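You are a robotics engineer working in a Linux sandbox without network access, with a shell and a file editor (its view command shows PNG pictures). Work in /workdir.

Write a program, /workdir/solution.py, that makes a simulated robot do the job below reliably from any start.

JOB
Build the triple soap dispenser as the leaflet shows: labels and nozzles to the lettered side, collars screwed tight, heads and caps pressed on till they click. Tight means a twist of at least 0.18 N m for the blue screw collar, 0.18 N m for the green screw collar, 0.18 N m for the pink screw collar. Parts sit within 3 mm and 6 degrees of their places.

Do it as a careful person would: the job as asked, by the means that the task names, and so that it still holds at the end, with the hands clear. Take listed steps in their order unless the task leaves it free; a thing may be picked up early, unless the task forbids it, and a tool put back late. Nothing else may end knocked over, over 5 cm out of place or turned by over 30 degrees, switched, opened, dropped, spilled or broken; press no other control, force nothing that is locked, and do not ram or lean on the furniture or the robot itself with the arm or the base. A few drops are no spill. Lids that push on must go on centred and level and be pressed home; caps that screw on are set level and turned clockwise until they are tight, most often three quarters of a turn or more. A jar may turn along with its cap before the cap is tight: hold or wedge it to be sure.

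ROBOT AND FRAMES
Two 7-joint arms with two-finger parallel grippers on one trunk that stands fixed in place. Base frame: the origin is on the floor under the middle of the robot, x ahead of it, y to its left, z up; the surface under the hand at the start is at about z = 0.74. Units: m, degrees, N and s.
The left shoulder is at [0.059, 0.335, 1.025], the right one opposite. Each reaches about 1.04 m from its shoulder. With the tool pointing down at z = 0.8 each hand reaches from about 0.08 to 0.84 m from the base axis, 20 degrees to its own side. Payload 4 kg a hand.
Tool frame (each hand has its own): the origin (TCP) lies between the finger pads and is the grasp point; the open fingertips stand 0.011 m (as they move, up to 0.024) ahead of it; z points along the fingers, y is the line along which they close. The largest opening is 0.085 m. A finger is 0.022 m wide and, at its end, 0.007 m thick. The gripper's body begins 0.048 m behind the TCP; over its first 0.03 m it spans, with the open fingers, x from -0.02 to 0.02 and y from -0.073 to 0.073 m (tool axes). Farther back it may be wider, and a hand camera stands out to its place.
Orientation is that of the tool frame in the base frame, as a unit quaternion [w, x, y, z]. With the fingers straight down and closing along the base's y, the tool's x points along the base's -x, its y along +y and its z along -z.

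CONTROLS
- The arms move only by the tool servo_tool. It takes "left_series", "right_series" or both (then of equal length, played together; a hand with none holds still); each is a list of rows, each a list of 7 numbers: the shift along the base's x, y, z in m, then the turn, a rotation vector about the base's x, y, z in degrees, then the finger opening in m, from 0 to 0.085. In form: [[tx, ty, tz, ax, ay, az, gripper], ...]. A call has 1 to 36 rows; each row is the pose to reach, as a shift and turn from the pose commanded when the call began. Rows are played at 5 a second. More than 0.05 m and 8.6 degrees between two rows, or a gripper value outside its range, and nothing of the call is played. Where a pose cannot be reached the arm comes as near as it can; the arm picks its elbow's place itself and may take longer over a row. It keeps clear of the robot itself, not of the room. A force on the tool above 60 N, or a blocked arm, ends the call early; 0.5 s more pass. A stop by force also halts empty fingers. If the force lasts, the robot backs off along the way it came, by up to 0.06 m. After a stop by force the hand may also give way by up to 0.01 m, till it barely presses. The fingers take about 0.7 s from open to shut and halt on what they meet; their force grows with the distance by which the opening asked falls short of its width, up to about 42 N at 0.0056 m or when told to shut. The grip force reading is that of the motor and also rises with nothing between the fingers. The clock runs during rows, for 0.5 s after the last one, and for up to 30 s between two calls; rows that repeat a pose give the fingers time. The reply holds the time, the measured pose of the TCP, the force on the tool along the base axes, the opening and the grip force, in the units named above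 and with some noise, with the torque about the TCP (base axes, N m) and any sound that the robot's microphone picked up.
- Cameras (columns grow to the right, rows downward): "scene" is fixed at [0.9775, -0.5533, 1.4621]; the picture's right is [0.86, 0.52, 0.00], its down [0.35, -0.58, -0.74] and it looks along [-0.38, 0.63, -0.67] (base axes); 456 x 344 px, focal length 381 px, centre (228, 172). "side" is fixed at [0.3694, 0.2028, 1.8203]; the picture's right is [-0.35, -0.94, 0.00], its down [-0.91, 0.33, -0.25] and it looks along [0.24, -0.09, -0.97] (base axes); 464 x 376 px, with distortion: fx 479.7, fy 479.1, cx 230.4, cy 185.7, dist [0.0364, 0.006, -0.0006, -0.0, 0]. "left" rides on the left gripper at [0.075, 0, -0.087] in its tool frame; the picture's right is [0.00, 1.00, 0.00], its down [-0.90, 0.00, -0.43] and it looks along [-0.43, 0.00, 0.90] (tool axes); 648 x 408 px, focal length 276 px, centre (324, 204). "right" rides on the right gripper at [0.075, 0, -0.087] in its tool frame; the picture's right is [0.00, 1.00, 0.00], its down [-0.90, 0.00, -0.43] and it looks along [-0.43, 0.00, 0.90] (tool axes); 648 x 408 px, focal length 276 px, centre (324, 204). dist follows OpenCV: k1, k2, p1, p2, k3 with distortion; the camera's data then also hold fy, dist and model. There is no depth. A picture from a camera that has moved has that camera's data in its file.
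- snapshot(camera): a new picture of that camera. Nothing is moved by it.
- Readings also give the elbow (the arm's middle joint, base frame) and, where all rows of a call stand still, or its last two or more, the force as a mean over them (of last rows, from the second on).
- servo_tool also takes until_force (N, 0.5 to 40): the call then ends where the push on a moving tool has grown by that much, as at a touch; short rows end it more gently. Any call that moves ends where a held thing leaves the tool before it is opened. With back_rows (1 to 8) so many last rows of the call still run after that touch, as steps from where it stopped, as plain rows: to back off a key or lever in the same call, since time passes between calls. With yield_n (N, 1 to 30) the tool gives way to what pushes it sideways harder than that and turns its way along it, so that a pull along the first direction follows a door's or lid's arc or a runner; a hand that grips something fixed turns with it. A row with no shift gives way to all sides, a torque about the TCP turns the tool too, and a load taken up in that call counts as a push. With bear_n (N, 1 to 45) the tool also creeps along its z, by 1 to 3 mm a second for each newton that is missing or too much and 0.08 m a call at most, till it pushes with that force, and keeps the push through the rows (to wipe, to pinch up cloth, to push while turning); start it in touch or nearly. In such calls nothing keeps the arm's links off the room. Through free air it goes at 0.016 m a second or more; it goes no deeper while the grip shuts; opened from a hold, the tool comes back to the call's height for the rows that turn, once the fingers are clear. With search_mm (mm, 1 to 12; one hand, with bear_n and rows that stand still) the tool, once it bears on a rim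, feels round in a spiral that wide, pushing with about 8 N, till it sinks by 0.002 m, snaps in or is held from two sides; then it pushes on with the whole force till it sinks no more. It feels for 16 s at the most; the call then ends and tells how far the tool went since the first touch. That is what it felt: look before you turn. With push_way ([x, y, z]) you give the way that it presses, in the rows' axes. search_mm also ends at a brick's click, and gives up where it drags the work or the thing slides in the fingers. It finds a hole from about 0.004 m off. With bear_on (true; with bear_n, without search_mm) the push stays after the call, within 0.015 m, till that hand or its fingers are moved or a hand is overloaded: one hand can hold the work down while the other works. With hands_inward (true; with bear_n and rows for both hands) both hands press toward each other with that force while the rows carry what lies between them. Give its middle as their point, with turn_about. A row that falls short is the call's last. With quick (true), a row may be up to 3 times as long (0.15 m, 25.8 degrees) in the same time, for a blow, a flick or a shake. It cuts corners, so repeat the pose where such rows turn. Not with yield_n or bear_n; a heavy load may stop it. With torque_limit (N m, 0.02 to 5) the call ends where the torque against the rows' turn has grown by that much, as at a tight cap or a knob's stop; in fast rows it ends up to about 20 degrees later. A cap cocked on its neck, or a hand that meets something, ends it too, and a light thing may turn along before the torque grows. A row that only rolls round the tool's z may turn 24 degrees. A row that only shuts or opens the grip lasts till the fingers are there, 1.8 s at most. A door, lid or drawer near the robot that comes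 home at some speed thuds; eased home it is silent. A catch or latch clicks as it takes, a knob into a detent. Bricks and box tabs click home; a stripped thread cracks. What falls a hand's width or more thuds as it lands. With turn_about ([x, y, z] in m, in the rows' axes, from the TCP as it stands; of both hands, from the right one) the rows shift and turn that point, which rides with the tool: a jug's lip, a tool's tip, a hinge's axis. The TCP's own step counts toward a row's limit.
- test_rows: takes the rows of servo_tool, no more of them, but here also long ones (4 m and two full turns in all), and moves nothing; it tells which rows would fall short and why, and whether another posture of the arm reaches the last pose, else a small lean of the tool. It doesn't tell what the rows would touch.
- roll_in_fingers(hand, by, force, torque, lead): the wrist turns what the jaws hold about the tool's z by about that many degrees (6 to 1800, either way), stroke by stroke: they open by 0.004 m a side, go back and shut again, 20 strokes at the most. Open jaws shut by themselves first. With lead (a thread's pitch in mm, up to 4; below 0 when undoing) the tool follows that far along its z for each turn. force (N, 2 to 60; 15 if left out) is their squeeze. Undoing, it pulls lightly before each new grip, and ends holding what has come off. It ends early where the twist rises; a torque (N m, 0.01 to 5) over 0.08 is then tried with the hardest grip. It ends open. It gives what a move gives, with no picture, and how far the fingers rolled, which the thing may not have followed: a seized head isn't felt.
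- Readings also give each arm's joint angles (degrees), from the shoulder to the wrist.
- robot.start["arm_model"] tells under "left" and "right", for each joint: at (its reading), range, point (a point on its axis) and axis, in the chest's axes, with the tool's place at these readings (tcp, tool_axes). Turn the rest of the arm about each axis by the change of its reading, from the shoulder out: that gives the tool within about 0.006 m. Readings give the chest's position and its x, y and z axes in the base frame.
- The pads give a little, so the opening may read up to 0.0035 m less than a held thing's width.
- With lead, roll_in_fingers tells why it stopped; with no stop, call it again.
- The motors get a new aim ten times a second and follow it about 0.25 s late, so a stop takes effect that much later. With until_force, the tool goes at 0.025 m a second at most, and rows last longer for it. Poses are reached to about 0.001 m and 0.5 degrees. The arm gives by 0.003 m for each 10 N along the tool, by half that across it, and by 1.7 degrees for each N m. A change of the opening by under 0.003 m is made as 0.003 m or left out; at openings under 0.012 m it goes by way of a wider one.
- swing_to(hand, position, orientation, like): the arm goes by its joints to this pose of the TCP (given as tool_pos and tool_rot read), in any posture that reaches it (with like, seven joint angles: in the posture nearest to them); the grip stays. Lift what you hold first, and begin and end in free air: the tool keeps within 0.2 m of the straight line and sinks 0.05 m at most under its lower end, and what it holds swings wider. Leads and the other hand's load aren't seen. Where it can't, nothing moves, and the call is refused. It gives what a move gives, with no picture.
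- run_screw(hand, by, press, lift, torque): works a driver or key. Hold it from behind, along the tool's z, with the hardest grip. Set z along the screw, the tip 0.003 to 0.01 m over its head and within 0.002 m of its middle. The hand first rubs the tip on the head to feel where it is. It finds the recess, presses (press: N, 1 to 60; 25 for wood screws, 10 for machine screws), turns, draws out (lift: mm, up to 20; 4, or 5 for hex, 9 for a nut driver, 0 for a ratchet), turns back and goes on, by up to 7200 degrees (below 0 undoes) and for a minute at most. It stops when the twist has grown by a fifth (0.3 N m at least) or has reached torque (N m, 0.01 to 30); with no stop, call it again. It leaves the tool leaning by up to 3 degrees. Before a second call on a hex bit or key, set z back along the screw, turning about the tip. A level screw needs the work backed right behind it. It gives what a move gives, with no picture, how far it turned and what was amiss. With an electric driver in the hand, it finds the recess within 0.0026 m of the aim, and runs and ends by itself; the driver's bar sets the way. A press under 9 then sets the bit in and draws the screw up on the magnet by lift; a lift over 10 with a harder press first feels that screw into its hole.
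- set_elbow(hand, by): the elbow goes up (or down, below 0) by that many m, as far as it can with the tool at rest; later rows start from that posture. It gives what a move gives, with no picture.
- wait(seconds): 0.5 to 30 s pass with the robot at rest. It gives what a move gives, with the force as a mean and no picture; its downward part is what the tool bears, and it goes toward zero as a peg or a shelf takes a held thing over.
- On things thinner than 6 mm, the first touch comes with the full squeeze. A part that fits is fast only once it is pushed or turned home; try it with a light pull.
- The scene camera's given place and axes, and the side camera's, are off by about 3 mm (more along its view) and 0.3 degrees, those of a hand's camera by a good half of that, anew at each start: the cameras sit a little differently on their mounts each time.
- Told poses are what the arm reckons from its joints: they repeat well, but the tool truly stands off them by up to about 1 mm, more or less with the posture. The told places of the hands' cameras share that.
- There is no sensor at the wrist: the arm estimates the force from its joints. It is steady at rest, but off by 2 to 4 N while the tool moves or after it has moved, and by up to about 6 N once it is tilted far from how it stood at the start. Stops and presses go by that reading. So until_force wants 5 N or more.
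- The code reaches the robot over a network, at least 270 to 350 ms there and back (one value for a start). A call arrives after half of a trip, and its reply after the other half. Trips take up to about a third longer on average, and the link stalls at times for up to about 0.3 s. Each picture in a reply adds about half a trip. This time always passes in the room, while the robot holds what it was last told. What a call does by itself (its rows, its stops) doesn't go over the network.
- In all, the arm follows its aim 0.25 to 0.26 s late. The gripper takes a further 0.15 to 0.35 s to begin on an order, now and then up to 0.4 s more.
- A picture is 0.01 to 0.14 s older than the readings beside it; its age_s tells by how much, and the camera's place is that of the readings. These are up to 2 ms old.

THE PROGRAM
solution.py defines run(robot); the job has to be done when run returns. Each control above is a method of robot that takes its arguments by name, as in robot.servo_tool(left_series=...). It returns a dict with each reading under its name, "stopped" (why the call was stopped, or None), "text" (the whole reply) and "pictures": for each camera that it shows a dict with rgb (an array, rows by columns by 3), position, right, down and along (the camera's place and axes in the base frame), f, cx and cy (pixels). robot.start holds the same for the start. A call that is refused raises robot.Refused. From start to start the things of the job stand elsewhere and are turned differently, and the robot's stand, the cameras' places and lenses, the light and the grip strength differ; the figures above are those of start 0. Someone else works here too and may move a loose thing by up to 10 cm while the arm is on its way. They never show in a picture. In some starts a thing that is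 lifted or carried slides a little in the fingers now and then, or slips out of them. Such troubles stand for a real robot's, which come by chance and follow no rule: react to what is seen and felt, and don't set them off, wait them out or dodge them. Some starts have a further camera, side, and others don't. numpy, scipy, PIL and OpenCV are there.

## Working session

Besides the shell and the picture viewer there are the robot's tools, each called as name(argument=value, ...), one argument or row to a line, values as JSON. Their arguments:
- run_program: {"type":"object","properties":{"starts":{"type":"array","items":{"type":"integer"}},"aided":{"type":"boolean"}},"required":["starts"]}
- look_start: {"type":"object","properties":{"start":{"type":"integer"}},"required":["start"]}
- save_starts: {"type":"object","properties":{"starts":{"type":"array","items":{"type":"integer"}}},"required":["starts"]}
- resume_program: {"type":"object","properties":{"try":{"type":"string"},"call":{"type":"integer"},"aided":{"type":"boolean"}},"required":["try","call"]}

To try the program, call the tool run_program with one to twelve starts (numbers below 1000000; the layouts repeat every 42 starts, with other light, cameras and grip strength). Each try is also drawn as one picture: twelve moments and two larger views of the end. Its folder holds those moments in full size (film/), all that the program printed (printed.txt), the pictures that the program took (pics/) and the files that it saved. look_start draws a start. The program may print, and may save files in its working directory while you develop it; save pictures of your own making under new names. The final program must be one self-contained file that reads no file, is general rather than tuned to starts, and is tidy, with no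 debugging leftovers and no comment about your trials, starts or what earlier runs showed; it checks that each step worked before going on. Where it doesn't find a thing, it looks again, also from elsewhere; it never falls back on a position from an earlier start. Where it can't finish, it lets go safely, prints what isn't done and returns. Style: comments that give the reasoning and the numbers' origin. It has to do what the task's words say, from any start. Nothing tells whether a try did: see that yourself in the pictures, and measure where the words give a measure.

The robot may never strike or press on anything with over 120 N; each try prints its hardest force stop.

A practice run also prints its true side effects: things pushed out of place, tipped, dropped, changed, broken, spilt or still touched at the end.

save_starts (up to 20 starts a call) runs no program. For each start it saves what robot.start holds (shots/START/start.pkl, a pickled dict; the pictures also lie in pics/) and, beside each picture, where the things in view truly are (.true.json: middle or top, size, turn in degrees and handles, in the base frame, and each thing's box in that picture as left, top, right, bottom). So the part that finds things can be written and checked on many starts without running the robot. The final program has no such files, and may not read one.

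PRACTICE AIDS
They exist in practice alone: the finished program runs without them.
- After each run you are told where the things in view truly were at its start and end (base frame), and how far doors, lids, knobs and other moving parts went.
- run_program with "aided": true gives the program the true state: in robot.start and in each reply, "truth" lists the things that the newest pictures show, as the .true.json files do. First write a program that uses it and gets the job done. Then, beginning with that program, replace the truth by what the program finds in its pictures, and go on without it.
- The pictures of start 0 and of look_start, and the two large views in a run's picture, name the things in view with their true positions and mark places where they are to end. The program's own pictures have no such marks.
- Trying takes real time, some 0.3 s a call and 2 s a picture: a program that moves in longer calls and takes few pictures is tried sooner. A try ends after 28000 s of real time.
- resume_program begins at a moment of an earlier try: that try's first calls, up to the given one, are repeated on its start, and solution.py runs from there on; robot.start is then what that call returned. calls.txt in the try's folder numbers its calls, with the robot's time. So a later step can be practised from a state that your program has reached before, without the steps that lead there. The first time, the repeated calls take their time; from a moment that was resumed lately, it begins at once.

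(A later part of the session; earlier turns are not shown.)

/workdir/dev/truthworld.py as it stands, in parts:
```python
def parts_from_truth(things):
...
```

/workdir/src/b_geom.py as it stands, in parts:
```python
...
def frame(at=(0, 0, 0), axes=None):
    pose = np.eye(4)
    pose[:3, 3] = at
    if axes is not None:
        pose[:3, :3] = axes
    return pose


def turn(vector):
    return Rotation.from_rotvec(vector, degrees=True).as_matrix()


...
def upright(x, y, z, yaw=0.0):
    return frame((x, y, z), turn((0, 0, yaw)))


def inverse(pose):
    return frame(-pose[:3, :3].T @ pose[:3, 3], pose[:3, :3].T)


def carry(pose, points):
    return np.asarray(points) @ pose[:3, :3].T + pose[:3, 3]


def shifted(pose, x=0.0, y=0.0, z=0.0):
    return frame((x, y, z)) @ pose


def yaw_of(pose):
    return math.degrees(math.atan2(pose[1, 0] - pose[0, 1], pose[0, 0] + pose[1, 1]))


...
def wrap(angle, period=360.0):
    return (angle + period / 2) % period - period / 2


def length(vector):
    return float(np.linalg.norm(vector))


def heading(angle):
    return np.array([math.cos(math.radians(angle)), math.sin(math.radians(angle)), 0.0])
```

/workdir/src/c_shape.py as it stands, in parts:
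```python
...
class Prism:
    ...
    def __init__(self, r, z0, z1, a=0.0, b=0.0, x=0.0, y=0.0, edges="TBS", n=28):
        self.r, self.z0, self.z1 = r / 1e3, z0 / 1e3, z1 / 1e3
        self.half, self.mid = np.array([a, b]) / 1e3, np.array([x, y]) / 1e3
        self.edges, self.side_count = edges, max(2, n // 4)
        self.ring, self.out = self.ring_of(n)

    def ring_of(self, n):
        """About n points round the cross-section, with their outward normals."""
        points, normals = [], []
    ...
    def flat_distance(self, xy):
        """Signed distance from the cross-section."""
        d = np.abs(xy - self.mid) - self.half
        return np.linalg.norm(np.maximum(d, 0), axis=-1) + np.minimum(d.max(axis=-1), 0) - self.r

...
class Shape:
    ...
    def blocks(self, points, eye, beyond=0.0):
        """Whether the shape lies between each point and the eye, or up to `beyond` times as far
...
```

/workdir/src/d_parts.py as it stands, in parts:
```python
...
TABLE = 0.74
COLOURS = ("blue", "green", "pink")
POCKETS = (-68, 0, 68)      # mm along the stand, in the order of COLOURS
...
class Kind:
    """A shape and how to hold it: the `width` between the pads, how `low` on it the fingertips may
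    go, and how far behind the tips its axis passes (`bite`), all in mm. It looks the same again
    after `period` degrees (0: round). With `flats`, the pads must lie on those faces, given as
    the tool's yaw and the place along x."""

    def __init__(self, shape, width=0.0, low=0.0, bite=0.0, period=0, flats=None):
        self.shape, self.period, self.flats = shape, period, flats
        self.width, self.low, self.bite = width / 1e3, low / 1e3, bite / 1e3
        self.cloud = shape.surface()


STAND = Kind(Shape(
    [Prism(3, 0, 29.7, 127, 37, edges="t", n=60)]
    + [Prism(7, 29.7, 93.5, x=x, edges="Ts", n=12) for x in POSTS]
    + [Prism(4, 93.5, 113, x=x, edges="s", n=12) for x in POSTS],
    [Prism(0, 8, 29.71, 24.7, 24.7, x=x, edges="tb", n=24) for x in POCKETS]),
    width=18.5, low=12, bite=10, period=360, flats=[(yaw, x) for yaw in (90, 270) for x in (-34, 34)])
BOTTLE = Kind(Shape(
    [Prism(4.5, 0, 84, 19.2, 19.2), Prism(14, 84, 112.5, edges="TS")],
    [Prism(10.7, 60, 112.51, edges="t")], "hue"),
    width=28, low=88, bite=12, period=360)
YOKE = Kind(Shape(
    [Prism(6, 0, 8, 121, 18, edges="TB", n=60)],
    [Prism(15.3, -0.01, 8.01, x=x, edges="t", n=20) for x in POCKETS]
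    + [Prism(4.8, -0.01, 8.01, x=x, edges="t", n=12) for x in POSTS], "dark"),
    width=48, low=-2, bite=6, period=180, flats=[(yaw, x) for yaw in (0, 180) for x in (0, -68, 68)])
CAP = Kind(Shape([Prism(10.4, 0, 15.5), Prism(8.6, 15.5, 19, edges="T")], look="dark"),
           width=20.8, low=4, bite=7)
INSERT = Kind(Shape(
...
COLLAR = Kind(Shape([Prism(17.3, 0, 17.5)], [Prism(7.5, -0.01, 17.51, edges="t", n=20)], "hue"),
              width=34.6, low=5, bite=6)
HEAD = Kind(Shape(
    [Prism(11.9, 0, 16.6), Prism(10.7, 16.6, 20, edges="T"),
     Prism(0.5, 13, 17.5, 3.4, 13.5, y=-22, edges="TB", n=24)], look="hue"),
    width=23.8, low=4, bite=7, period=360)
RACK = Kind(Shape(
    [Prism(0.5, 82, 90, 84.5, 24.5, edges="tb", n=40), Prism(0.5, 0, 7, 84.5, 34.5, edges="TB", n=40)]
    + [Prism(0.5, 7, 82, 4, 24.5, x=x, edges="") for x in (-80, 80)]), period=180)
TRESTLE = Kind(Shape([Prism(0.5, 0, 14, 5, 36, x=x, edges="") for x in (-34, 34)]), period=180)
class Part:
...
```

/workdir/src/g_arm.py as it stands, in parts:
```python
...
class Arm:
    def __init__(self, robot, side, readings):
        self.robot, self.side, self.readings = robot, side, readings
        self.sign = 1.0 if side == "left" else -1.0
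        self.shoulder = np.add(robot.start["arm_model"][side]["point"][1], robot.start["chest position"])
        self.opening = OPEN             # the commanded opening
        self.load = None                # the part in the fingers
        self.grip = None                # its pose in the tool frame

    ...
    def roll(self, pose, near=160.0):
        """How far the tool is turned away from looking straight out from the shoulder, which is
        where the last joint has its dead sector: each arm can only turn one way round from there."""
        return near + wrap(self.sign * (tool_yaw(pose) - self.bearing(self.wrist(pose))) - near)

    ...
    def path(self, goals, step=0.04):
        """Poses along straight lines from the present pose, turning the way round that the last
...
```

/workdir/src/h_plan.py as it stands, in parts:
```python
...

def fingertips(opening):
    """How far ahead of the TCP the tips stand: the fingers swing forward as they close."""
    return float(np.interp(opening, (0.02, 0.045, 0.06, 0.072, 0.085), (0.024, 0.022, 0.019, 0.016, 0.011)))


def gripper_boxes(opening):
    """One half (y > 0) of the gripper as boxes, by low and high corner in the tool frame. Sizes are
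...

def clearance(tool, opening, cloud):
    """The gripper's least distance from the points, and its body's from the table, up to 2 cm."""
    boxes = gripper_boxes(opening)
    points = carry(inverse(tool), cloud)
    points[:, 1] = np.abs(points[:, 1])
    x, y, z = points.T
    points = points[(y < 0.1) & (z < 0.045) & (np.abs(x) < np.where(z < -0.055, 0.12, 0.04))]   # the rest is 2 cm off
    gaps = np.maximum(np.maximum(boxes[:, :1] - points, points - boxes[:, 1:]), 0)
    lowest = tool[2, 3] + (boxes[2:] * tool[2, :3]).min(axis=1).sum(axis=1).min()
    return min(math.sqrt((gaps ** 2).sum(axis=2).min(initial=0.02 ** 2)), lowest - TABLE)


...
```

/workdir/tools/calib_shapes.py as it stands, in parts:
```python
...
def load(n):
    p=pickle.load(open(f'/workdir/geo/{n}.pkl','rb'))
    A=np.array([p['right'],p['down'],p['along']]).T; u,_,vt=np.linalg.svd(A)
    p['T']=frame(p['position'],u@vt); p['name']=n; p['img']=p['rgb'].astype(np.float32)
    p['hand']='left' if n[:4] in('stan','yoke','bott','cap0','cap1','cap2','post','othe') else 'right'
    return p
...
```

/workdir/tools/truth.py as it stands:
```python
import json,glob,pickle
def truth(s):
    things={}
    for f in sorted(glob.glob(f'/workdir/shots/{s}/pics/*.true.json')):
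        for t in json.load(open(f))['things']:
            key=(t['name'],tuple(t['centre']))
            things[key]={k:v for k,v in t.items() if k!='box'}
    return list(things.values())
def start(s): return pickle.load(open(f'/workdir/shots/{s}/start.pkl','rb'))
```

```bash
cd /workdir
python3 - <<'EOF'
import pickle,glob,numpy as np,json
for f in sorted(glob.glob('runs/018_*/survey.pkl')):
    d=pickle.load(open(f,'rb')); L=d['log']
    l=[x for x in L if x[0]=='left']; r=[x for x in L if x[0]=='right']
    print(f[9:16],'Lelb y max',max(x[5][1] for x in l),'z min',min(x[5][2] for x in L),'j2 min',min(x[4][1] for x in L),'j3',min(x[4][2] for x in L),max(x[4][2] for x in L),'j7',min(x[4][6] for x in L),max(x[4][6] for x in L))
for x in pickle.load(open('runs/018_start24/survey.pkl','rb'))['log'][:10]: print(x)
names={}
for f in glob.glob('shots/*/pics/*.true.json'):
    for t in json.load(open(f))['things']: names.setdefault(t['name'],t)
for n,t in names.items():
    if not any(k in n for k in('bottle','collar','head')): print(n,t['size'])
EOF
```

```text
start0/ Lelb y max 0.3791 z min 1.2939 j2 min 17.6 j3 -28.9 27.7 j7 -98.9 134.0
start10 Lelb y max 0.334 z min 1.3639 j2 min 17.4 j3 -54.7 40.5 j7 -107.9 138.0
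start14 Lelb y max 0.462 z min 1.2571 j2 min 18.9 j3 -56.7 -1.6 j7 -112.0 123.5
start19 Lelb y max 0.354 z min 1.2969 j2 min 18.0 j3 -24.8 34.3 j7 -96.5 135.8
start23 Lelb y max 0.3722 z min 1.2891 j2 min 17.3 j3 -45.4 26.2 j7 -105.3 129.6
start24 Lelb y max 0.356 z min 1.283 j2 min 17.5 j3 -39.9 30.5 j7 -103.1 135.3
start29 Lelb y max 0.4 z min 1.281 j2 min 17.2 j3 -41.7 14.8 j7 -104.4 129.4
start33 Lelb y max 0.372 z min 1.2561 j2 min 17.6 j3 -55.9 23.9 j7 -111.4 132.5
start37 Lelb y max 0.397 z min 1.3159 j2 min 17.3 j3 -57.5 9.1 j7 -106.5 125.5
start41 Lelb y max 0.3719 z min 1.2901 j2 min 18.1 j3 -33.0 40.0 j7 -99.5 133.7
start5/ Lelb y max 0.3481 z min 1.2861 j2 min 17.5 j3 -36.5 41.3 j7 -102.1 134.4
start7/ Lelb y max 0.4641 z min 1.252 j2 min 18.1 j3 -58.3 2.0 j7 -112.0 124.8
('left', 'survey', 27.9, 45, [-5.6, 30.4, -1.5, 71.6, 9.7, 69.9, 133.1], [0.2708, 0.356, 1.3881])
('left', 'survey', 31.0, 45, [17.9, 34.2, -9.9, 65.7, 15.0, 72.6, 130.0], [0.2861, 0.2629, 1.3741])
('left', 'survey', 34.6, 115, [23.3, 26.8, 1.5, 76.0, -0.5, 76.9, 66.2], [0.237, 0.2599, 1.4001])
('left', 'survey', 37.5, 79, [-6.8, 23.4, 7.0, 81.8, -3.1, 75.4, 103.8], [0.2261, 0.3549, 1.411])
('left', 'survey', 41.5, 171, [6.8, 18.2, 26.8, 92.0, -5.4, 81.4, 17.1], [0.194, 0.3199, 1.424])
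('left', 'survey', 44.4, 202, [35.9, 21.9, 15.9, 85.4, -8.7, 83.3, -15.3], [0.1911, 0.242, 1.415])
('left', 'calib', 48.0, 290, [48.7, 49.8, 30.5, 54.9, -23.2, 80.7, -96.8], [0.2779, 0.0909, 1.2941])
('left', 'calib', 51.6, 205, [41.7, 47.9, 12.8, 54.9, -9.7, 78.1, -18.9], [0.298, 0.1261, 1.306])
('left', 'calib', 55.3, 120, [34.5, 47.9, -4.8, 54.8, 3.7, 77.3, 58.6], [0.3199, 0.1581, 1.3071])
('left', 'calib', 58.9, 35, [26.9, 49.8, -23.8, 54.5, 18.4, 78.6, 135.3], [0.3481, 0.1909, 1.2981])
dispenser stand [0.26, 0.08, 0.113]
pump insert [0.027, 0.027, 0.12]
yoke plate [0.254, 0.048, 0.008]
lock cap [0.021, 0.021, 0.019]
```

```bash
cd /workdir && python3 - <<'EOF'
s=open('src/h_plan.py').read()
a=s.index('def fingertips'); b=s.index('def clearance')
grip=s[a:b].rstrip()
s=s[:a]+s[b:]
open('src/h_plan.py','w').write(s)
d=open('src/d_parts.py').read()
if 'def fingertips' not in d: d=d.rstrip()+'\n\n\n'+grip+'\n'
open('src/d_parts.py','w').write(d)
EOF
cat > src/e_vision.py <<'EOF'
# ------------------------------------------------------------------------------------------------
# Seeing: pictures, and fitting shapes to their edges
# ------------------------------------------------------------------------------------------------

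# Weights on r, g, b that answer to one colour and not to grey, so shadows leave no edge in them.
HUE = {"blue": (-1.0, 0.0, 1.0), "green": (-0.5, 1.0, -0.5), "pink": (1.0, -1.0, 0.0),
       "wood": (1.0, 0.0, -1.0), "white": (-0.7, 0.0, 1.3)}


def ramp(value, low, high):
    return np.clip((value - low) / (high - low), 0, 1)


class View:
    """A picture, scaled so that the table reads (1, 1, 1) whatever the light and the camera."""

    def __init__(self, picture, arm=None):
        u, _, vt = np.linalg.svd(np.array([picture["right"], picture["down"], picture["along"]]).T)
        self.told = frame(picture["position"], u @ vt)
        self.lens = np.array([[picture["f"], 0, picture["cx"] - 0.5], [0, picture["f"], picture["cy"] - 0.5], [0, 0, 1]])
        self.arm, self.boxes, self.maps = arm, np.zeros((0, 2, 3)), {}
        if arm:
            self.tool = arm.pose
            half = gripper_boxes(arm.width)[:5]
            self.boxes = np.concatenate([half, np.sort(half * (1, -1, 1), axis=1)])
        rgb = np.asarray(picture["rgb"], np.float32)
        self.size = rgb.shape[1::-1]
        pixels = rgb[:int(0.6 * len(rgb)):4, ::4].reshape(-1, 3)
        grey = pixels[(np.ptp(pixels, axis=1) < 0.2 * pixels.max(axis=1)) & (pixels.min(axis=1) > 85)]
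        self.rgb = rgb / np.float32(np.median(grey, axis=0) if len(grey) > 200 else 150.0)

    @property
    def pose(self):
        return self.told @ self.arm.mount if self.arm else self.told

    def project(self, points):
        """Pixels and depths."""
        local = carry(inverse(self.pose), points)
        return (local @ self.lens[:2].T) / np.maximum(local[..., 2:], 0.004), local[..., 2]

    def sample(self, image, pixels):
        pixels = np.float32(pixels)
        return cv2.remap(image, pixels[..., 0], pixels[..., 1], cv2.INTER_LINEAR, borderMode=cv2.BORDER_REPLICATE)

    def likeness(self, colour):
        """For each pixel, from 0 to 1, how much it looks like this colour."""
        if colour not in self.maps:
            r, g, b = cv2.split(cv2.GaussianBlur(self.rgb, (0, 0), 0.7))
            total = r + g + b + 0.25            # the constant keeps the grain of black things colourless
            self.maps[colour] = np.float32({
                "blue": lambda: ramp((b - r) / total, 0.07, 0.13) * ramp(b, 0.15, 0.3),
                "green": lambda: ramp((g - np.maximum(r, b)) / total, 0.035, 0.075),
                "pink": lambda: ramp((r - g) / total, 0.07, 0.13) * ramp((b - g) / total, -0.02, 0.0),
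                "wood": lambda: ramp((r - b) / total, 0.06, 0.12) * ramp((g - b) / total, 0.02, 0.05) * (r > g),
                "dark": lambda: ramp(-np.maximum(np.maximum(r, g), b), -1.0, -0.55),
                "black": lambda: ramp(-np.maximum(np.maximum(r, g), b), -0.75, -0.42),
            }[colour]())
        return self.maps[colour]

    def open_pixels(self, parts):
        """1 where neither the gripper nor one of these parts is in the picture."""
        mask = np.ones(self.size[::-1], np.uint8)
        solids = [carry(self.tool, list(itertools.product(*box.T))) for box in self.boxes]
        solids += [carry(part.pose, s.corners) for part in parts for s in part.kind.shape.solids]
        for corners in solids:
            pixels, depth = self.project(corners)
            if depth.min() > 0.005:
                cv2.fillConvexPoly(mask, cv2.convexHull(np.int32(np.round(pixels))), 0)
        return np.float32(cv2.erode(mask, np.ones((3, 3), np.uint8), borderValue=0))

    def shows(self, points, parts, margin=4):
        """Which points are in the picture and hidden neither by the gripper nor by these parts."""
        pixels, depth = self.project(points)
        shown = (depth > 0.02) & ((pixels > margin) & (pixels < np.subtract(self.size, margin + 1))).all(axis=1)
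        eye = self.pose[:3, 3]
        if self.arm and shown.any():
            start = carry(inverse(self.tool), eye)
            way = carry(inverse(self.tool), points) - start
            cuts = (self.boxes[:, :, None] - start) / np.where(np.abs(way) < 1e-9, 1e-9, way)
            enter, leave = cuts.min(axis=1).max(axis=2), cuts.max(axis=1).min(axis=2)
            shown &= ~((enter < leave) & (enter < 1) & (leave > 0)).any(axis=0)
        way = points - eye
        way /= np.linalg.norm(way, axis=1, keepdims=True)
        for part in parts:
            shape = part.kind.shape
            middle = carry(part.pose, (0, 0, shape.height / 2)) - eye
            test = shown & (middle @ middle - (way @ middle) ** 2 < shape.radius ** 2 + shape.height ** 2 / 4)
            if test.any():
                back = inverse(part.pose)
                shown[test] = ~shape.blocks(carry(back, points[test]), carry(back, eye))
        return shown


class Edges:
    """A part's edges in one view: their points, how each one's pixel moves across the edge with the
    point (`pull`), how far off the picture's edge lies (`off`, in pixels) and how clear it is."""

    def __init__(self, part, view, reach, others):
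        shape, eye = part.kind.shape, view.pose[:3, 3]
        points, across, hole, outline, seen = shape.edges(carry(inverse(part.pose), eye))
        points, across = carry(part.pose, points), across @ part.pose[:3, :3].T
        others = [other for other in others if other is not part]
        for side in (0.0015, -0.0015):          # an edge next to a cover would be taken for the cover's
            if seen.any():
                seen[seen] = view.shows(points[seen] + side * across[seen], others)
        self.view, self.points = view, points[seen]
        self.pull, self.off, self.weight = np.zeros((0, 3)), np.zeros(0), np.zeros(0)
        if not seen.any():
            return
        pixels, depth = view.project(self.points)
        normal = across[seen] @ view.pose[:3, :2]
        scale = np.linalg.norm(normal, axis=1, keepdims=True)
        normal /= scale
        self.pull = across[seen] * view.lens[0, 0] / (depth[:, None] * scale)

        steps = np.arange(-reach - 3, reach + 3.01, 0.5)
        line = pixels[:, None] + steps[:, None] * normal[:, None]
        profile = sum(view.sample(view.rgb, line + k * (normal[:, ::-1] * (1, -1))[:, None]) for k in (-1, 0, 1)) / 3
        slope = gaussian_filter1d(profile, 1.6, axis=1, order=1) * 2
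        answer = np.sqrt((slope ** 2).mean(axis=2))
        if shape.look == "hue":
            answer[outline[seen]] = -(slope @ HUE[part.colour])[outline[seen]]
            answer[hole[seen]] = slope.mean(axis=2)[hole[seen]]
        elif shape.look == "dark":
            answer[outline[seen]] = slope.mean(axis=2)[outline[seen]]
        peak = (answer >= np.roll(answer, 1, axis=1)) & (answer >= np.roll(answer, -1, axis=1)) & (np.abs(steps) <= reach)
        best = np.where(peak, answer * np.exp(-0.8 * (steps / reach) ** 2), -1).argmax(axis=1).clip(1, len(steps) - 2)
        rows = np.arange(len(best))
        before, top, after = (answer[rows, best + k] for k in (-1, 0, 1))
        self.off = steps[best] + 0.25 * np.clip((before - after) / np.minimum(before - 2 * top + after, -1e-9), -2, 2)
        self.weight = ramp(top, 0.012, 0.05) * peak[rows, best]        # grain alone gives slopes of about 0.01

    def slopes(self, about):
        """How `off` shrinks with a shift (m) and a turn (degrees) about this point."""
        return np.hstack([self.pull, np.radians(np.cross(self.points - about, self.pull))])


EDGE_NOISE = 0.6    # pixels; about twice the scatter, since neighbouring points err alike


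def solve(slopes, off, weight, moved, freedom, reach):
    """The step that best explains the edges, ignoring strays, given that the unknowns have already
    `moved` from where they were believed to within `freedom`; and the doubt left in each."""
    prior = 1 / np.maximum(freedom, 1e-7) ** 2
    step = np.zeros(len(prior))
    for spread in np.geomspace(reach, max(0.5, reach / 5), 6):
        weights = weight / (1 + ((off - slopes @ step) / spread) ** 2) ** 2 / EDGE_NOISE ** 2
        normal = slopes.T @ (slopes * weights[:, None]) + np.diag(prior)
        step = np.linalg.solve(normal, slopes.T @ (weights * off) - prior * moved)
    return step, np.sqrt(np.diag(np.linalg.inv(normal)))


def nudge(step, about):
    return frame(about + step[:3], turn(step[3:])) @ frame(-about)


class Fit:
    """Moves the parts as one body onto their edges in the views. `freedom` gives the doubt in x, y, z
    and in the turns about them, along the axes of `pivot` and about its origin."""

    def __init__(self, parts, views, others, freedom, reaches=(5, 3, 2), pivot=None):
        pivot = frame(parts[0].pose[:3, 3]) if pivot is None else pivot
        axes = np.kron(np.eye(2), pivot[:3, :3])
        self.moved, self.doubt = np.zeros(6), np.array(freedom, float)
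        for reach in reaches:
            edges = [Edges(part, view, reach, others) for part in parts for view in views]
            off, weight = np.concatenate([e.off for e in edges]), np.concatenate([e.weight for e in edges])
            slopes = np.concatenate([e.slopes(pivot[:3, 3]) for e in edges]) @ axes
            step, self.doubt = solve(slopes, off, weight, self.moved, np.array(freedom, float), reach)
            for part in parts:
                part.pose = nudge(axes @ step, pivot[:3, 3]) @ part.pose
            pivot = shifted(pivot, *(axes @ step)[:3])
            self.moved += step
        self.count = len(off)
        self.support = float((np.sqrt(weight) * (np.abs(off - slopes @ step) < 1.0)).sum() / max(self.count, 1))


def on_table(xy, yaw, z=0.0):
    return (xy, xy, z, 0, 0, yaw)


def calibrate(arm, views, parts):
    """Finds how the camera sits on its mount: the same parts must show in the same places in views
    taken with the tool turned different ways. The parts' places are solved along with it."""
    freedom = np.array([0.002] * 3 + [0.25] * 3 + [0.005, 0.005, 2.0] * len(parts))
    moved = np.zeros(len(freedom))
    for reach in (6, 4, 2.5, 2, 2):
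        slopes, off, weight = [], [], []
        for (k, part), view in itertools.product(enumerate(parts), views):
            edges = Edges(part, view, reach, parts)
            block = np.zeros((len(edges.off), len(freedom)))
            block[:, :6] = -edges.slopes(view.pose[:3, 3]) @ np.kron(np.eye(2), view.pose[:3, :3])
            block[:, 6 + 3 * k:9 + 3 * k] = edges.slopes(part.pose[:3, 3])[:, [0, 1, 5]]
            slopes.append(block)
            off.append(edges.off)
            weight.append(edges.weight)
        step, _ = solve(np.concatenate(slopes), np.concatenate(off), np.concatenate(weight), moved, freedom, reach)
        moved += step
        arm.mount = arm.mount @ nudge(step[:6], np.zeros(3))
        for part, (x, y, yaw) in zip(parts, step[6:].reshape(-1, 3)):
            part.pose = nudge(np.array([x, y, 0, 0, 0, yaw]), part.pose[:3, 3]) @ part.pose
EOF
python3 - <<'EOF'
s=open('/workdir/src/c_shape.py').read()
s=s.replace('''        self.ring, self.out = self.ring_of(n)
''','''        self.ring, self.out = self.ring_of(n)
        round_corner = [self.r * heading(angle)[:2] for angle in range(15, 360, 30)]
        self.corners = np.array([[*(self.mid + np.sign(p) * self.half + p), z] for p in round_corner for z in (self.z0, self.z1)])
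''')
open('/workdir/src/c_shape.py','w').write(s)
s=open('/workdir/src/g_arm.py').read()
s=s.replace('''        self.load = None ''','''        self.mount = np.eye(4)          # where its camera truly is, in the frame of where it is told to be
        self.load = None ''')
open('/workdir/src/g_arm.py','w').write(s)
EOF
cat > src/f_find.py <<'EOF'
# ------------------------------------------------------------------------------------------------
# Finding things on the table
# ------------------------------------------------------------------------------------------------

CELL = 0.0025
WORKSPACE = (0.16, -0.70, 0.98, 0.68)       # x and y from, x and y to: all that the arms can reach


class Ground:
    """A piece of the table as a grid, with rows along x, onto which pictures are mapped."""

    def __init__(self, area=WORKSPACE, cell=CELL):
        self.corner, self.cell = np.array(area[:2]), cell
        self.shape = tuple(int((high - low) / cell) for low, high in zip(area[:2], area[2:]))
        self.xy = self.corner + cell * np.stack(np.mgrid[:self.shape[0], :self.shape[1]], axis=-1)

    def map(self, view, image, z):
        """The image as it would lie on the level plane at this height; 0 where it has nothing."""
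        plane = np.array([[0, self.cell, self.corner[0]], [self.cell, 0, self.corner[1]], [0, 0, z], [0, 0, 1]])
        to_picture = view.lens @ (inverse(view.pose) @ plane)[:3]
        mapped = cv2.warpPerspective(image, to_picture, self.shape[::-1], flags=cv2.INTER_LINEAR | cv2.WARP_INVERSE_MAP)
        mapped[(self.xy - view.pose[:2, 3]) @ view.pose[:2, 2] + (z - view.pose[2, 3]) * view.pose[2, 2] < 0.02] = 0
        return mapped

    def footprints(self, views, image_of, levels, known):
        """Where something stands that shows in image_of(view) at all these heights, as a mean over the
        views, and the views' weight. The known parts hide what is behind them, and near views count most."""
        total, weight = np.zeros((2, *self.shape), np.float32)
        for view in views:
            free = view.open_pixels(known)
            seen = np.min([self.map(view, free, z) for z in levels], axis=0) > 0.9
            seen = seen * (0.1 / (((self.xy - view.pose[:2, 3]) ** 2).sum(axis=2) + 0.1)) ** 2
            total += seen * np.min([self.map(view, image_of(view), z) for z in levels], axis=0)
            weight += seen
        return total / np.maximum(weight, 1e-6), weight


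def candidates(part, views, known, area=WORKSPACE, count=3):
    """Poses at which the part's footprint is filled with its colour and has none around it, with
    that contrast from 0 to 1, the best first."""
    kind, ground = part.kind, Ground(area)
    levels = [TABLE + kind.rest + z / 1e3 for z in kind.levels]
    filled, weight = ground.footprints(views, lambda view: view.likeness(part.colour), levels, known)
    seen = np.float32(weight > 0.02)
    size = math.ceil((kind.shape.radius + 0.008) / CELL)
    grid = np.stack([*np.mgrid[-size:size + 1, -size:size + 1] * CELL, np.zeros((2 * size + 1,) * 2)], axis=-1)
    solids = [s for s in kind.shape.solids if s.z0 < kind.levels[-1] / 1e3 <= s.z1]
    spacing = math.degrees(0.005 / kind.shape.radius)
    best, best_yaw = np.zeros((2, *ground.shape))
    for yaw in np.arange(0, kind.outline_period, spacing) if kind.outline_period else [0.0]:
        distance = np.min([s.flat_distance((grid @ turn((0, 0, yaw)))[..., :2]) for s in solids], axis=0)
        means = []
        for zone, unseen in ((distance < -0.001, 0.0), ((distance > 0.002) & (distance < 0.008), 0.5)):
            zone = np.float32(zone / zone.sum())
            share, found = (cv2.filter2D(image, -1, zone, borderType=cv2.BORDER_CONSTANT) for image in (seen, filled * seen))
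            means.append((found + unseen * np.maximum(0.7 - share, 0)) / np.maximum(share, 0.7))
        better = means[0] - means[1] > best
        best[better], best_yaw[better] = (means[0] - means[1])[better], yaw
    found = []
    for _ in range(count):
        peak = np.unravel_index(best.argmax(), best.shape)
        found.append((float(best[peak]), upright(*ground.xy[peak], TABLE + kind.rest, best_yaw[peak])))
        best[np.linalg.norm(ground.xy - ground.xy[peak], axis=2) < max(0.02, kind.shape.radius / 2)] = 0
    return found


def locate(part, views, known, area=WORKSPACE):
    """Looks for the part standing on the table and sets its pose; tells whether it was found."""
    best = (0.0, None)
    for contrast, pose in candidates(part, views, known, area):
        if contrast > max(0.25, best[0]):
            trial = Part(part.name, part.kind, pose, part.colour)
            fit = Fit([trial], views, known, on_table(0.005, 8 if part.kind.period else 0))
            log(part.name, round(contrast, 2), round(fit.support, 2), fit.count, np.round(trial.pose[:2, 3], 3))
            best = max(best, (contrast * fit.support, trial.pose), key=lambda entry: entry[0])
    if best[0] > 0.2:
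        part.pose = best[1]
    return best[0] > 0.2


def share_of(colour, points, normal, views, others):
    """How much of a patch of wall has this colour, and how well the patch has been seen: as the
    number of pixels that a centimetre takes up across it, summed over the views."""
    total = weight = 0.0
    for view in views:
        way = view.pose[:3, 3] - points.mean(axis=0)
        pixels = 0.01 * view.lens[0, 0] * (way @ normal) / length(way) ** 2
        shown = view.shows(points, others) if pixels > 1.3 else []
        if np.mean(shown or 0 if isinstance(shown, list) else shown) > 0.5:
            total += pixels * view.sample(view.likeness(colour), view.project(points[shown])[0][None]).mean()
            weight += pixels
    return total / max(weight, 1e-6), weight


def read_front(part, views, others):
    """Turns the pose of a bottle or the stand so that its -y is the labelled side; tells whether
    that side could be made out."""
    others = [other for other in others if other is not part]
    sides = [part.pose @ upright(0, 0, 0, yaw) for yaw in range(0, 360, part.kind.outline_period)]
    marks = []
    for pose in sides:
        if part.kind is STAND:      # three coloured labels, 56 by 16 mm
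            shares = [share_of(colour, carry(pose, np.array([(x + dx, -40.5, z) for dx in range(-20, 21, 5) for z in (12, 15, 18)]) / 1e3),
                               -pose[:3, 1], views, others) for colour, x in zip(COLOURS, POCKETS)]
            weight = sum(w for _, w in shares)
            marks.append((min(1.0, 1.6 * sum(s * w for s, w in shares) / max(weight, 1e-6)), weight / 2))
        else:                       # one white label
            share, weight = share_of(part.colour, carry(pose, np.array([(x, -24.2, z) for x in (-10, -5, 0, 5, 10) for z in range(32, 61, 7)]) / 1e3),
                                     -pose[:3, 1], views, others)
            marks.append((1 - share, weight))
    log(part.name, [(round(float(m), 2), round(float(w), 1)) for m, w in marks])
    evidence = [(mark - 0.4) * min(weight, 5.0) for mark, weight in marks]      # an unseen side has none either way
    part.pose = sides[int(np.argmax(evidence))]
    first, second = sorted(evidence)[:-3:-1]
    return first - second > 1.0
EOF
python3 - <<'EOF'
s=open('/workdir/src/f_find.py').read()
s=s.replace('''        shown = view.shows(points, others) if pixels > 1.3 else []
        if np.mean(shown or 0 if isinstance(shown, list) else shown) > 0.5:
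''','''        shown = view.shows(points, others)
        if pixels > 1.3 and shown.mean() > 0.5:
''')
open('/workdir/src/f_find.py','w').write(s)
s=open('/workdir/src/d_parts.py').read()
s=s.replace('''    the tool's yaw and the place along x."""

    def __init__(self, shape, width=0.0, low=0.0, bite=0.0, period=0, flats=None):
        self.shape, self.period, self.flats = shape, period, flats
''','''    the tool's yaw and the place along x. It is sought by its cross-section at the `levels` (mm),
    which repeats after `outline_period` degrees, standing `rest` mm above the table."""

    def __init__(self, shape, width=0.0, low=0.0, bite=0.0, period=0, flats=None, levels=(), outline_period=None, rest=0.0):
        self.shape, self.period, self.flats = shape, period, flats
        self.levels, self.outline_period, self.rest = levels, outline_period or period, rest / 1e3
''')
s=s.replace("width=18.5, low=12, bite=10, period=360, flats=[(yaw, x) for yaw in (90, 270) for x in (-34, 34)])","period=360, levels=(2, 29), outline_period=180)")
s=s.replace("width=28, low=88, bite=12, period=360)","width=28, low=88, bite=12, period=360, levels=(3, 83), outline_period=90)")
s=s.replace("for x in (0, -68, 68)])\nCAP","for x in (0, -68, 68)],\n    levels=(7,), rest=14)\nCAP")
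s=s.replace("width=20.8, low=4, bite=7)","width=20.8, low=4, bite=7, levels=(1, 15))")
s=s.replace("width=34.6, low=5, bite=6)","width=34.6, low=5, bite=6, levels=(1, 17))")
s=s.replace("width=23.8, low=4, bite=7, period=360)","width=23.8, low=4, bite=7, period=360, levels=(15,))")
s=s.replace("for x in (-80, 80)]), period=180)","for x in (-80, 80)]), period=180, levels=(5, 89))")
open('/workdir/src/d_parts.py','w').write(s)
EOF
cat > tools/lib.py <<'EOF'
import sys,time,glob,pickle,os; sys.path.insert(0,'/workdir/tools')
from truth import *
from mont import *
VERB=[0]
def log(*a):
    if VERB[0]: print('    ',*a)
for f in sorted(glob.glob('/workdir/src/*.py'))+['/workdir/dev/truthworld.py']: exec(compile(open(f).read(),f,'exec'))
class FakeArm:
    def __init__(s): s.mount=np.eye(4)
def mkview(p,arms):
    if p['side']=='scene': return View(p)
    a=arms.setdefault(p['side'],FakeArm()); a.pose=p['tool']; a.width=p['width']; v=View(p,a); v.raw=p['rgb']; v.side=p['side']; v.tag=p.get('tag'); return v
def survey(s):
    d=pickle.load(open(glob.glob(f'/workdir/runs/018_start{s}/survey.pkl')[0],'rb')); arms={}
    V=[mkview(p,arms) for p in d['pics'] if p['side']!='scene']
    return V,arms,parts_from_truth(truth(s))
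SS=[0,5,7,10,14,19,23,24,29,33,37,41]
EOF
cat > tools/t_find.py <<'EOF'
exec(open('/workdir/tools/lib.py').read())
VERB[0]=int(os.environ.get('V',0))
for s in map(int,sys.argv[1:]):
    V,arms,T=survey(s); SV=[v for v in V if v.tag=='survey']; t0=time.time()
    parts=[Part(c+' bottle',BOTTLE,None,c) for c in COLOURS]+[Part('rack',RACK,None,'wood'),Part('stand',STAND,None,'dark'),Part('yoke',YOKE,None,'dark')]+[Part(c+' collar',COLLAR,None,c) for c in COLOURS]+[Part(c+' head',HEAD,None,c) for c in COLOURS]+[Part(f'cap{k}',CAP,None,'black') for k in(0,1)]
    known=[]; out=[]
    for p in parts:
        if locate(p,SV,known): known.append(p)
        else: out.append('MISSING '+p.name)
    t1=time.time()
    for p in known:
        if p.kind in(BOTTLE,STAND) and not read_front(p,SV,known): out.append('NOFRONT '+p.name)
    for p in known:
        t=min((q for q in T.values() if q.kind is p.kind and (q.colour in(None,p.colour))),key=lambda q:length(q.pose[:2,3]-p.pose[:2,3]))
        e=length(t.pose[:2,3]-p.pose[:2,3])*1e3; y=wrap(yaw_of(p.pose)-yaw_of(t.pose),p.kind.period) if p.kind.period else 0
        out.append(f'{e:.1f}/{y:.0f}' if e<4 and abs(y)<6 else f'BAD {p.name} {e:.1f}/{y:.0f}')
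    print(s,' '.join(out),round(t1-t0,1),flush=True)
EOF
export OMP_NUM_THREADS=1 OPENBLAS_NUM_THREADS=1; V=1 python3 tools/t_find.py 0
```

```text
     blue bottle 0.61 0.71 259 [0.504 0.463]
     green bottle 0.89 0.83 183 [0.55  0.288]
     pink bottle 0.9 0.86 115 [0.545 0.127]
     rack 0.5 0.26 220 [ 0.714 -0.26 ]
     rack 0.46 0.37 166 [0.282 0.621]
     rack 0.37 0.38 141 [0.246 0.657]
     stand 0.67 0.14 597 [ 0.166 -0.328]
     stand 0.64 0.08 619 [0.172 0.336]
     stand 0.63 0.25 421 [ 0.849 -0.628]
     yoke 0.51 0.25 279 [0.915 0.023]
     yoke 0.42 0.19 531 [ 0.207 -0.329]
     yoke 0.4 0.13 530 [0.207 0.333]
     blue collar 0.79 0.62 232 [ 0.492 -0.1  ]
     blue collar 0.55 0.2 72 [0.536 0.044]
     green collar 0.83 0.82 206 [ 0.545 -0.338]
     pink collar 0.82 0.94 198 [ 0.745 -0.067]
     blue head 0.99 0.99 83 [0.531 0.041]
     green head 0.82 0.67 199 [ 0.524 -0.199]
     pink head 0.95 0.95 180 [ 0.623 -0.1  ]
     cap0 0.98 1.0 151 [0.78  0.422]
     cap1 0.96 0.99 220 [0.8   0.318]
     blue bottle [(0.84, 13.4), (1.0, 0.0), (1.0, 0.0), (1.0, 0.0)]
     green bottle [(1.0, 0.0), (1.0, 0.0), (1.0, 0.0), (0.0, 7.6)]
     pink bottle [(1.0, 0.0), (1.0, 0.0), (1.0, 0.0), (1.0, 0.0)]
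0 MISSING rack MISSING stand MISSING yoke NOFRONT green bottle NOFRONT pink bottle 2.1/-1 1.6/0 BAD pink bottle 1.1/-90 1.6/0 0.6/0 0.5/0 1.9/-0 0.5/-6 0.5/-0 2.1/0 1.4/0 14.9
```

```bash
cd /workdir && ls -la src dev tools && wc -l src/*.py
```

```text
dev:
total 28
drwxr-xr-x  2 agent agent 4096 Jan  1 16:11 .
drwxr-xr-x 12 agent agent 4096 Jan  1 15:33 ..
-rw-r--r--  1 agent agent  948 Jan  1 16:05 phys1.py
-rw-r--r--  1 agent agent 1408 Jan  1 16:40 phys2.py
-rw-r--r--  1 agent agent 2826 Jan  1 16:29 phys_lib.py
-rw-r--r--  1 agent agent 1208 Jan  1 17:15 survey.py
-rw-r--r--  1 agent agent 1613 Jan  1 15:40 truthworld.py

src:
total 68
drwxr-xr-x  2 agent agent  4096 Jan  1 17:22 .
drwxr-xr-x 12 agent agent  4096 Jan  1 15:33 ..
-rw-r--r--  1 agent agent   212 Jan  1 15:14 a_head.py
-rw-r--r--  1 agent agent  1576 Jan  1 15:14 b_geom.py
-rw-r--r--  1 agent agent  7489 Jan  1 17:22 c_shape.py
-rw-r--r--  1 agent agent  4778 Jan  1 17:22 d_parts.py
-rw-r--r--  1 agent agent 11115 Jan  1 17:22 e_vision.py
-rw-r--r--  1 agent agent  6832 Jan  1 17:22 f_find.py
-rw-r--r--  1 agent agent  8105 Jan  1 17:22 g_arm.py
-rw-r--r--  1 agent agent  4261 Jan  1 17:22 h_plan.py

tools:
total 56
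drwxr-xr-x  2 agent agent 4096 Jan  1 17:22 .
drwxr-xr-x 12 agent agent 4096 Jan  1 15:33 ..
-rwxr-xr-x  1 agent agent  284 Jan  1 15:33 build.sh
-rw-r--r--  1 agent agent 1845 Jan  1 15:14 cal1.py
-rw-r--r--  1 agent agent 1673 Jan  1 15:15 cal2.py
-rw-r--r--  1 agent agent 5096 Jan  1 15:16 calib_shapes.py
-rw-r--r--  1 agent agent 3704 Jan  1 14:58 explib.py
-rw-r--r--  1 agent agent 1182 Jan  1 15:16 grip_ortho.py
-rw-r--r--  1 agent agent  811 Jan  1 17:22 lib.py
-rw-r--r--  1 agent agent  670 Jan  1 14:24 mont.py
-rw-r--r--  1 agent agent  850 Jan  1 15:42 planall.py
-rw-r--r--  1 agent agent 1190 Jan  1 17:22 t_find.py
-rw-r--r--  1 agent agent  391 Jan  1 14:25 truth.py
    8 src/a_head.py
   56 src/b_geom.py
  136 src/c_shape.py
   86 src/d_parts.py
  201 src/e_vision.py
  115 src/f_find.py
  167 src/g_arm.py
   77 src/h_plan.py
  846 total
```

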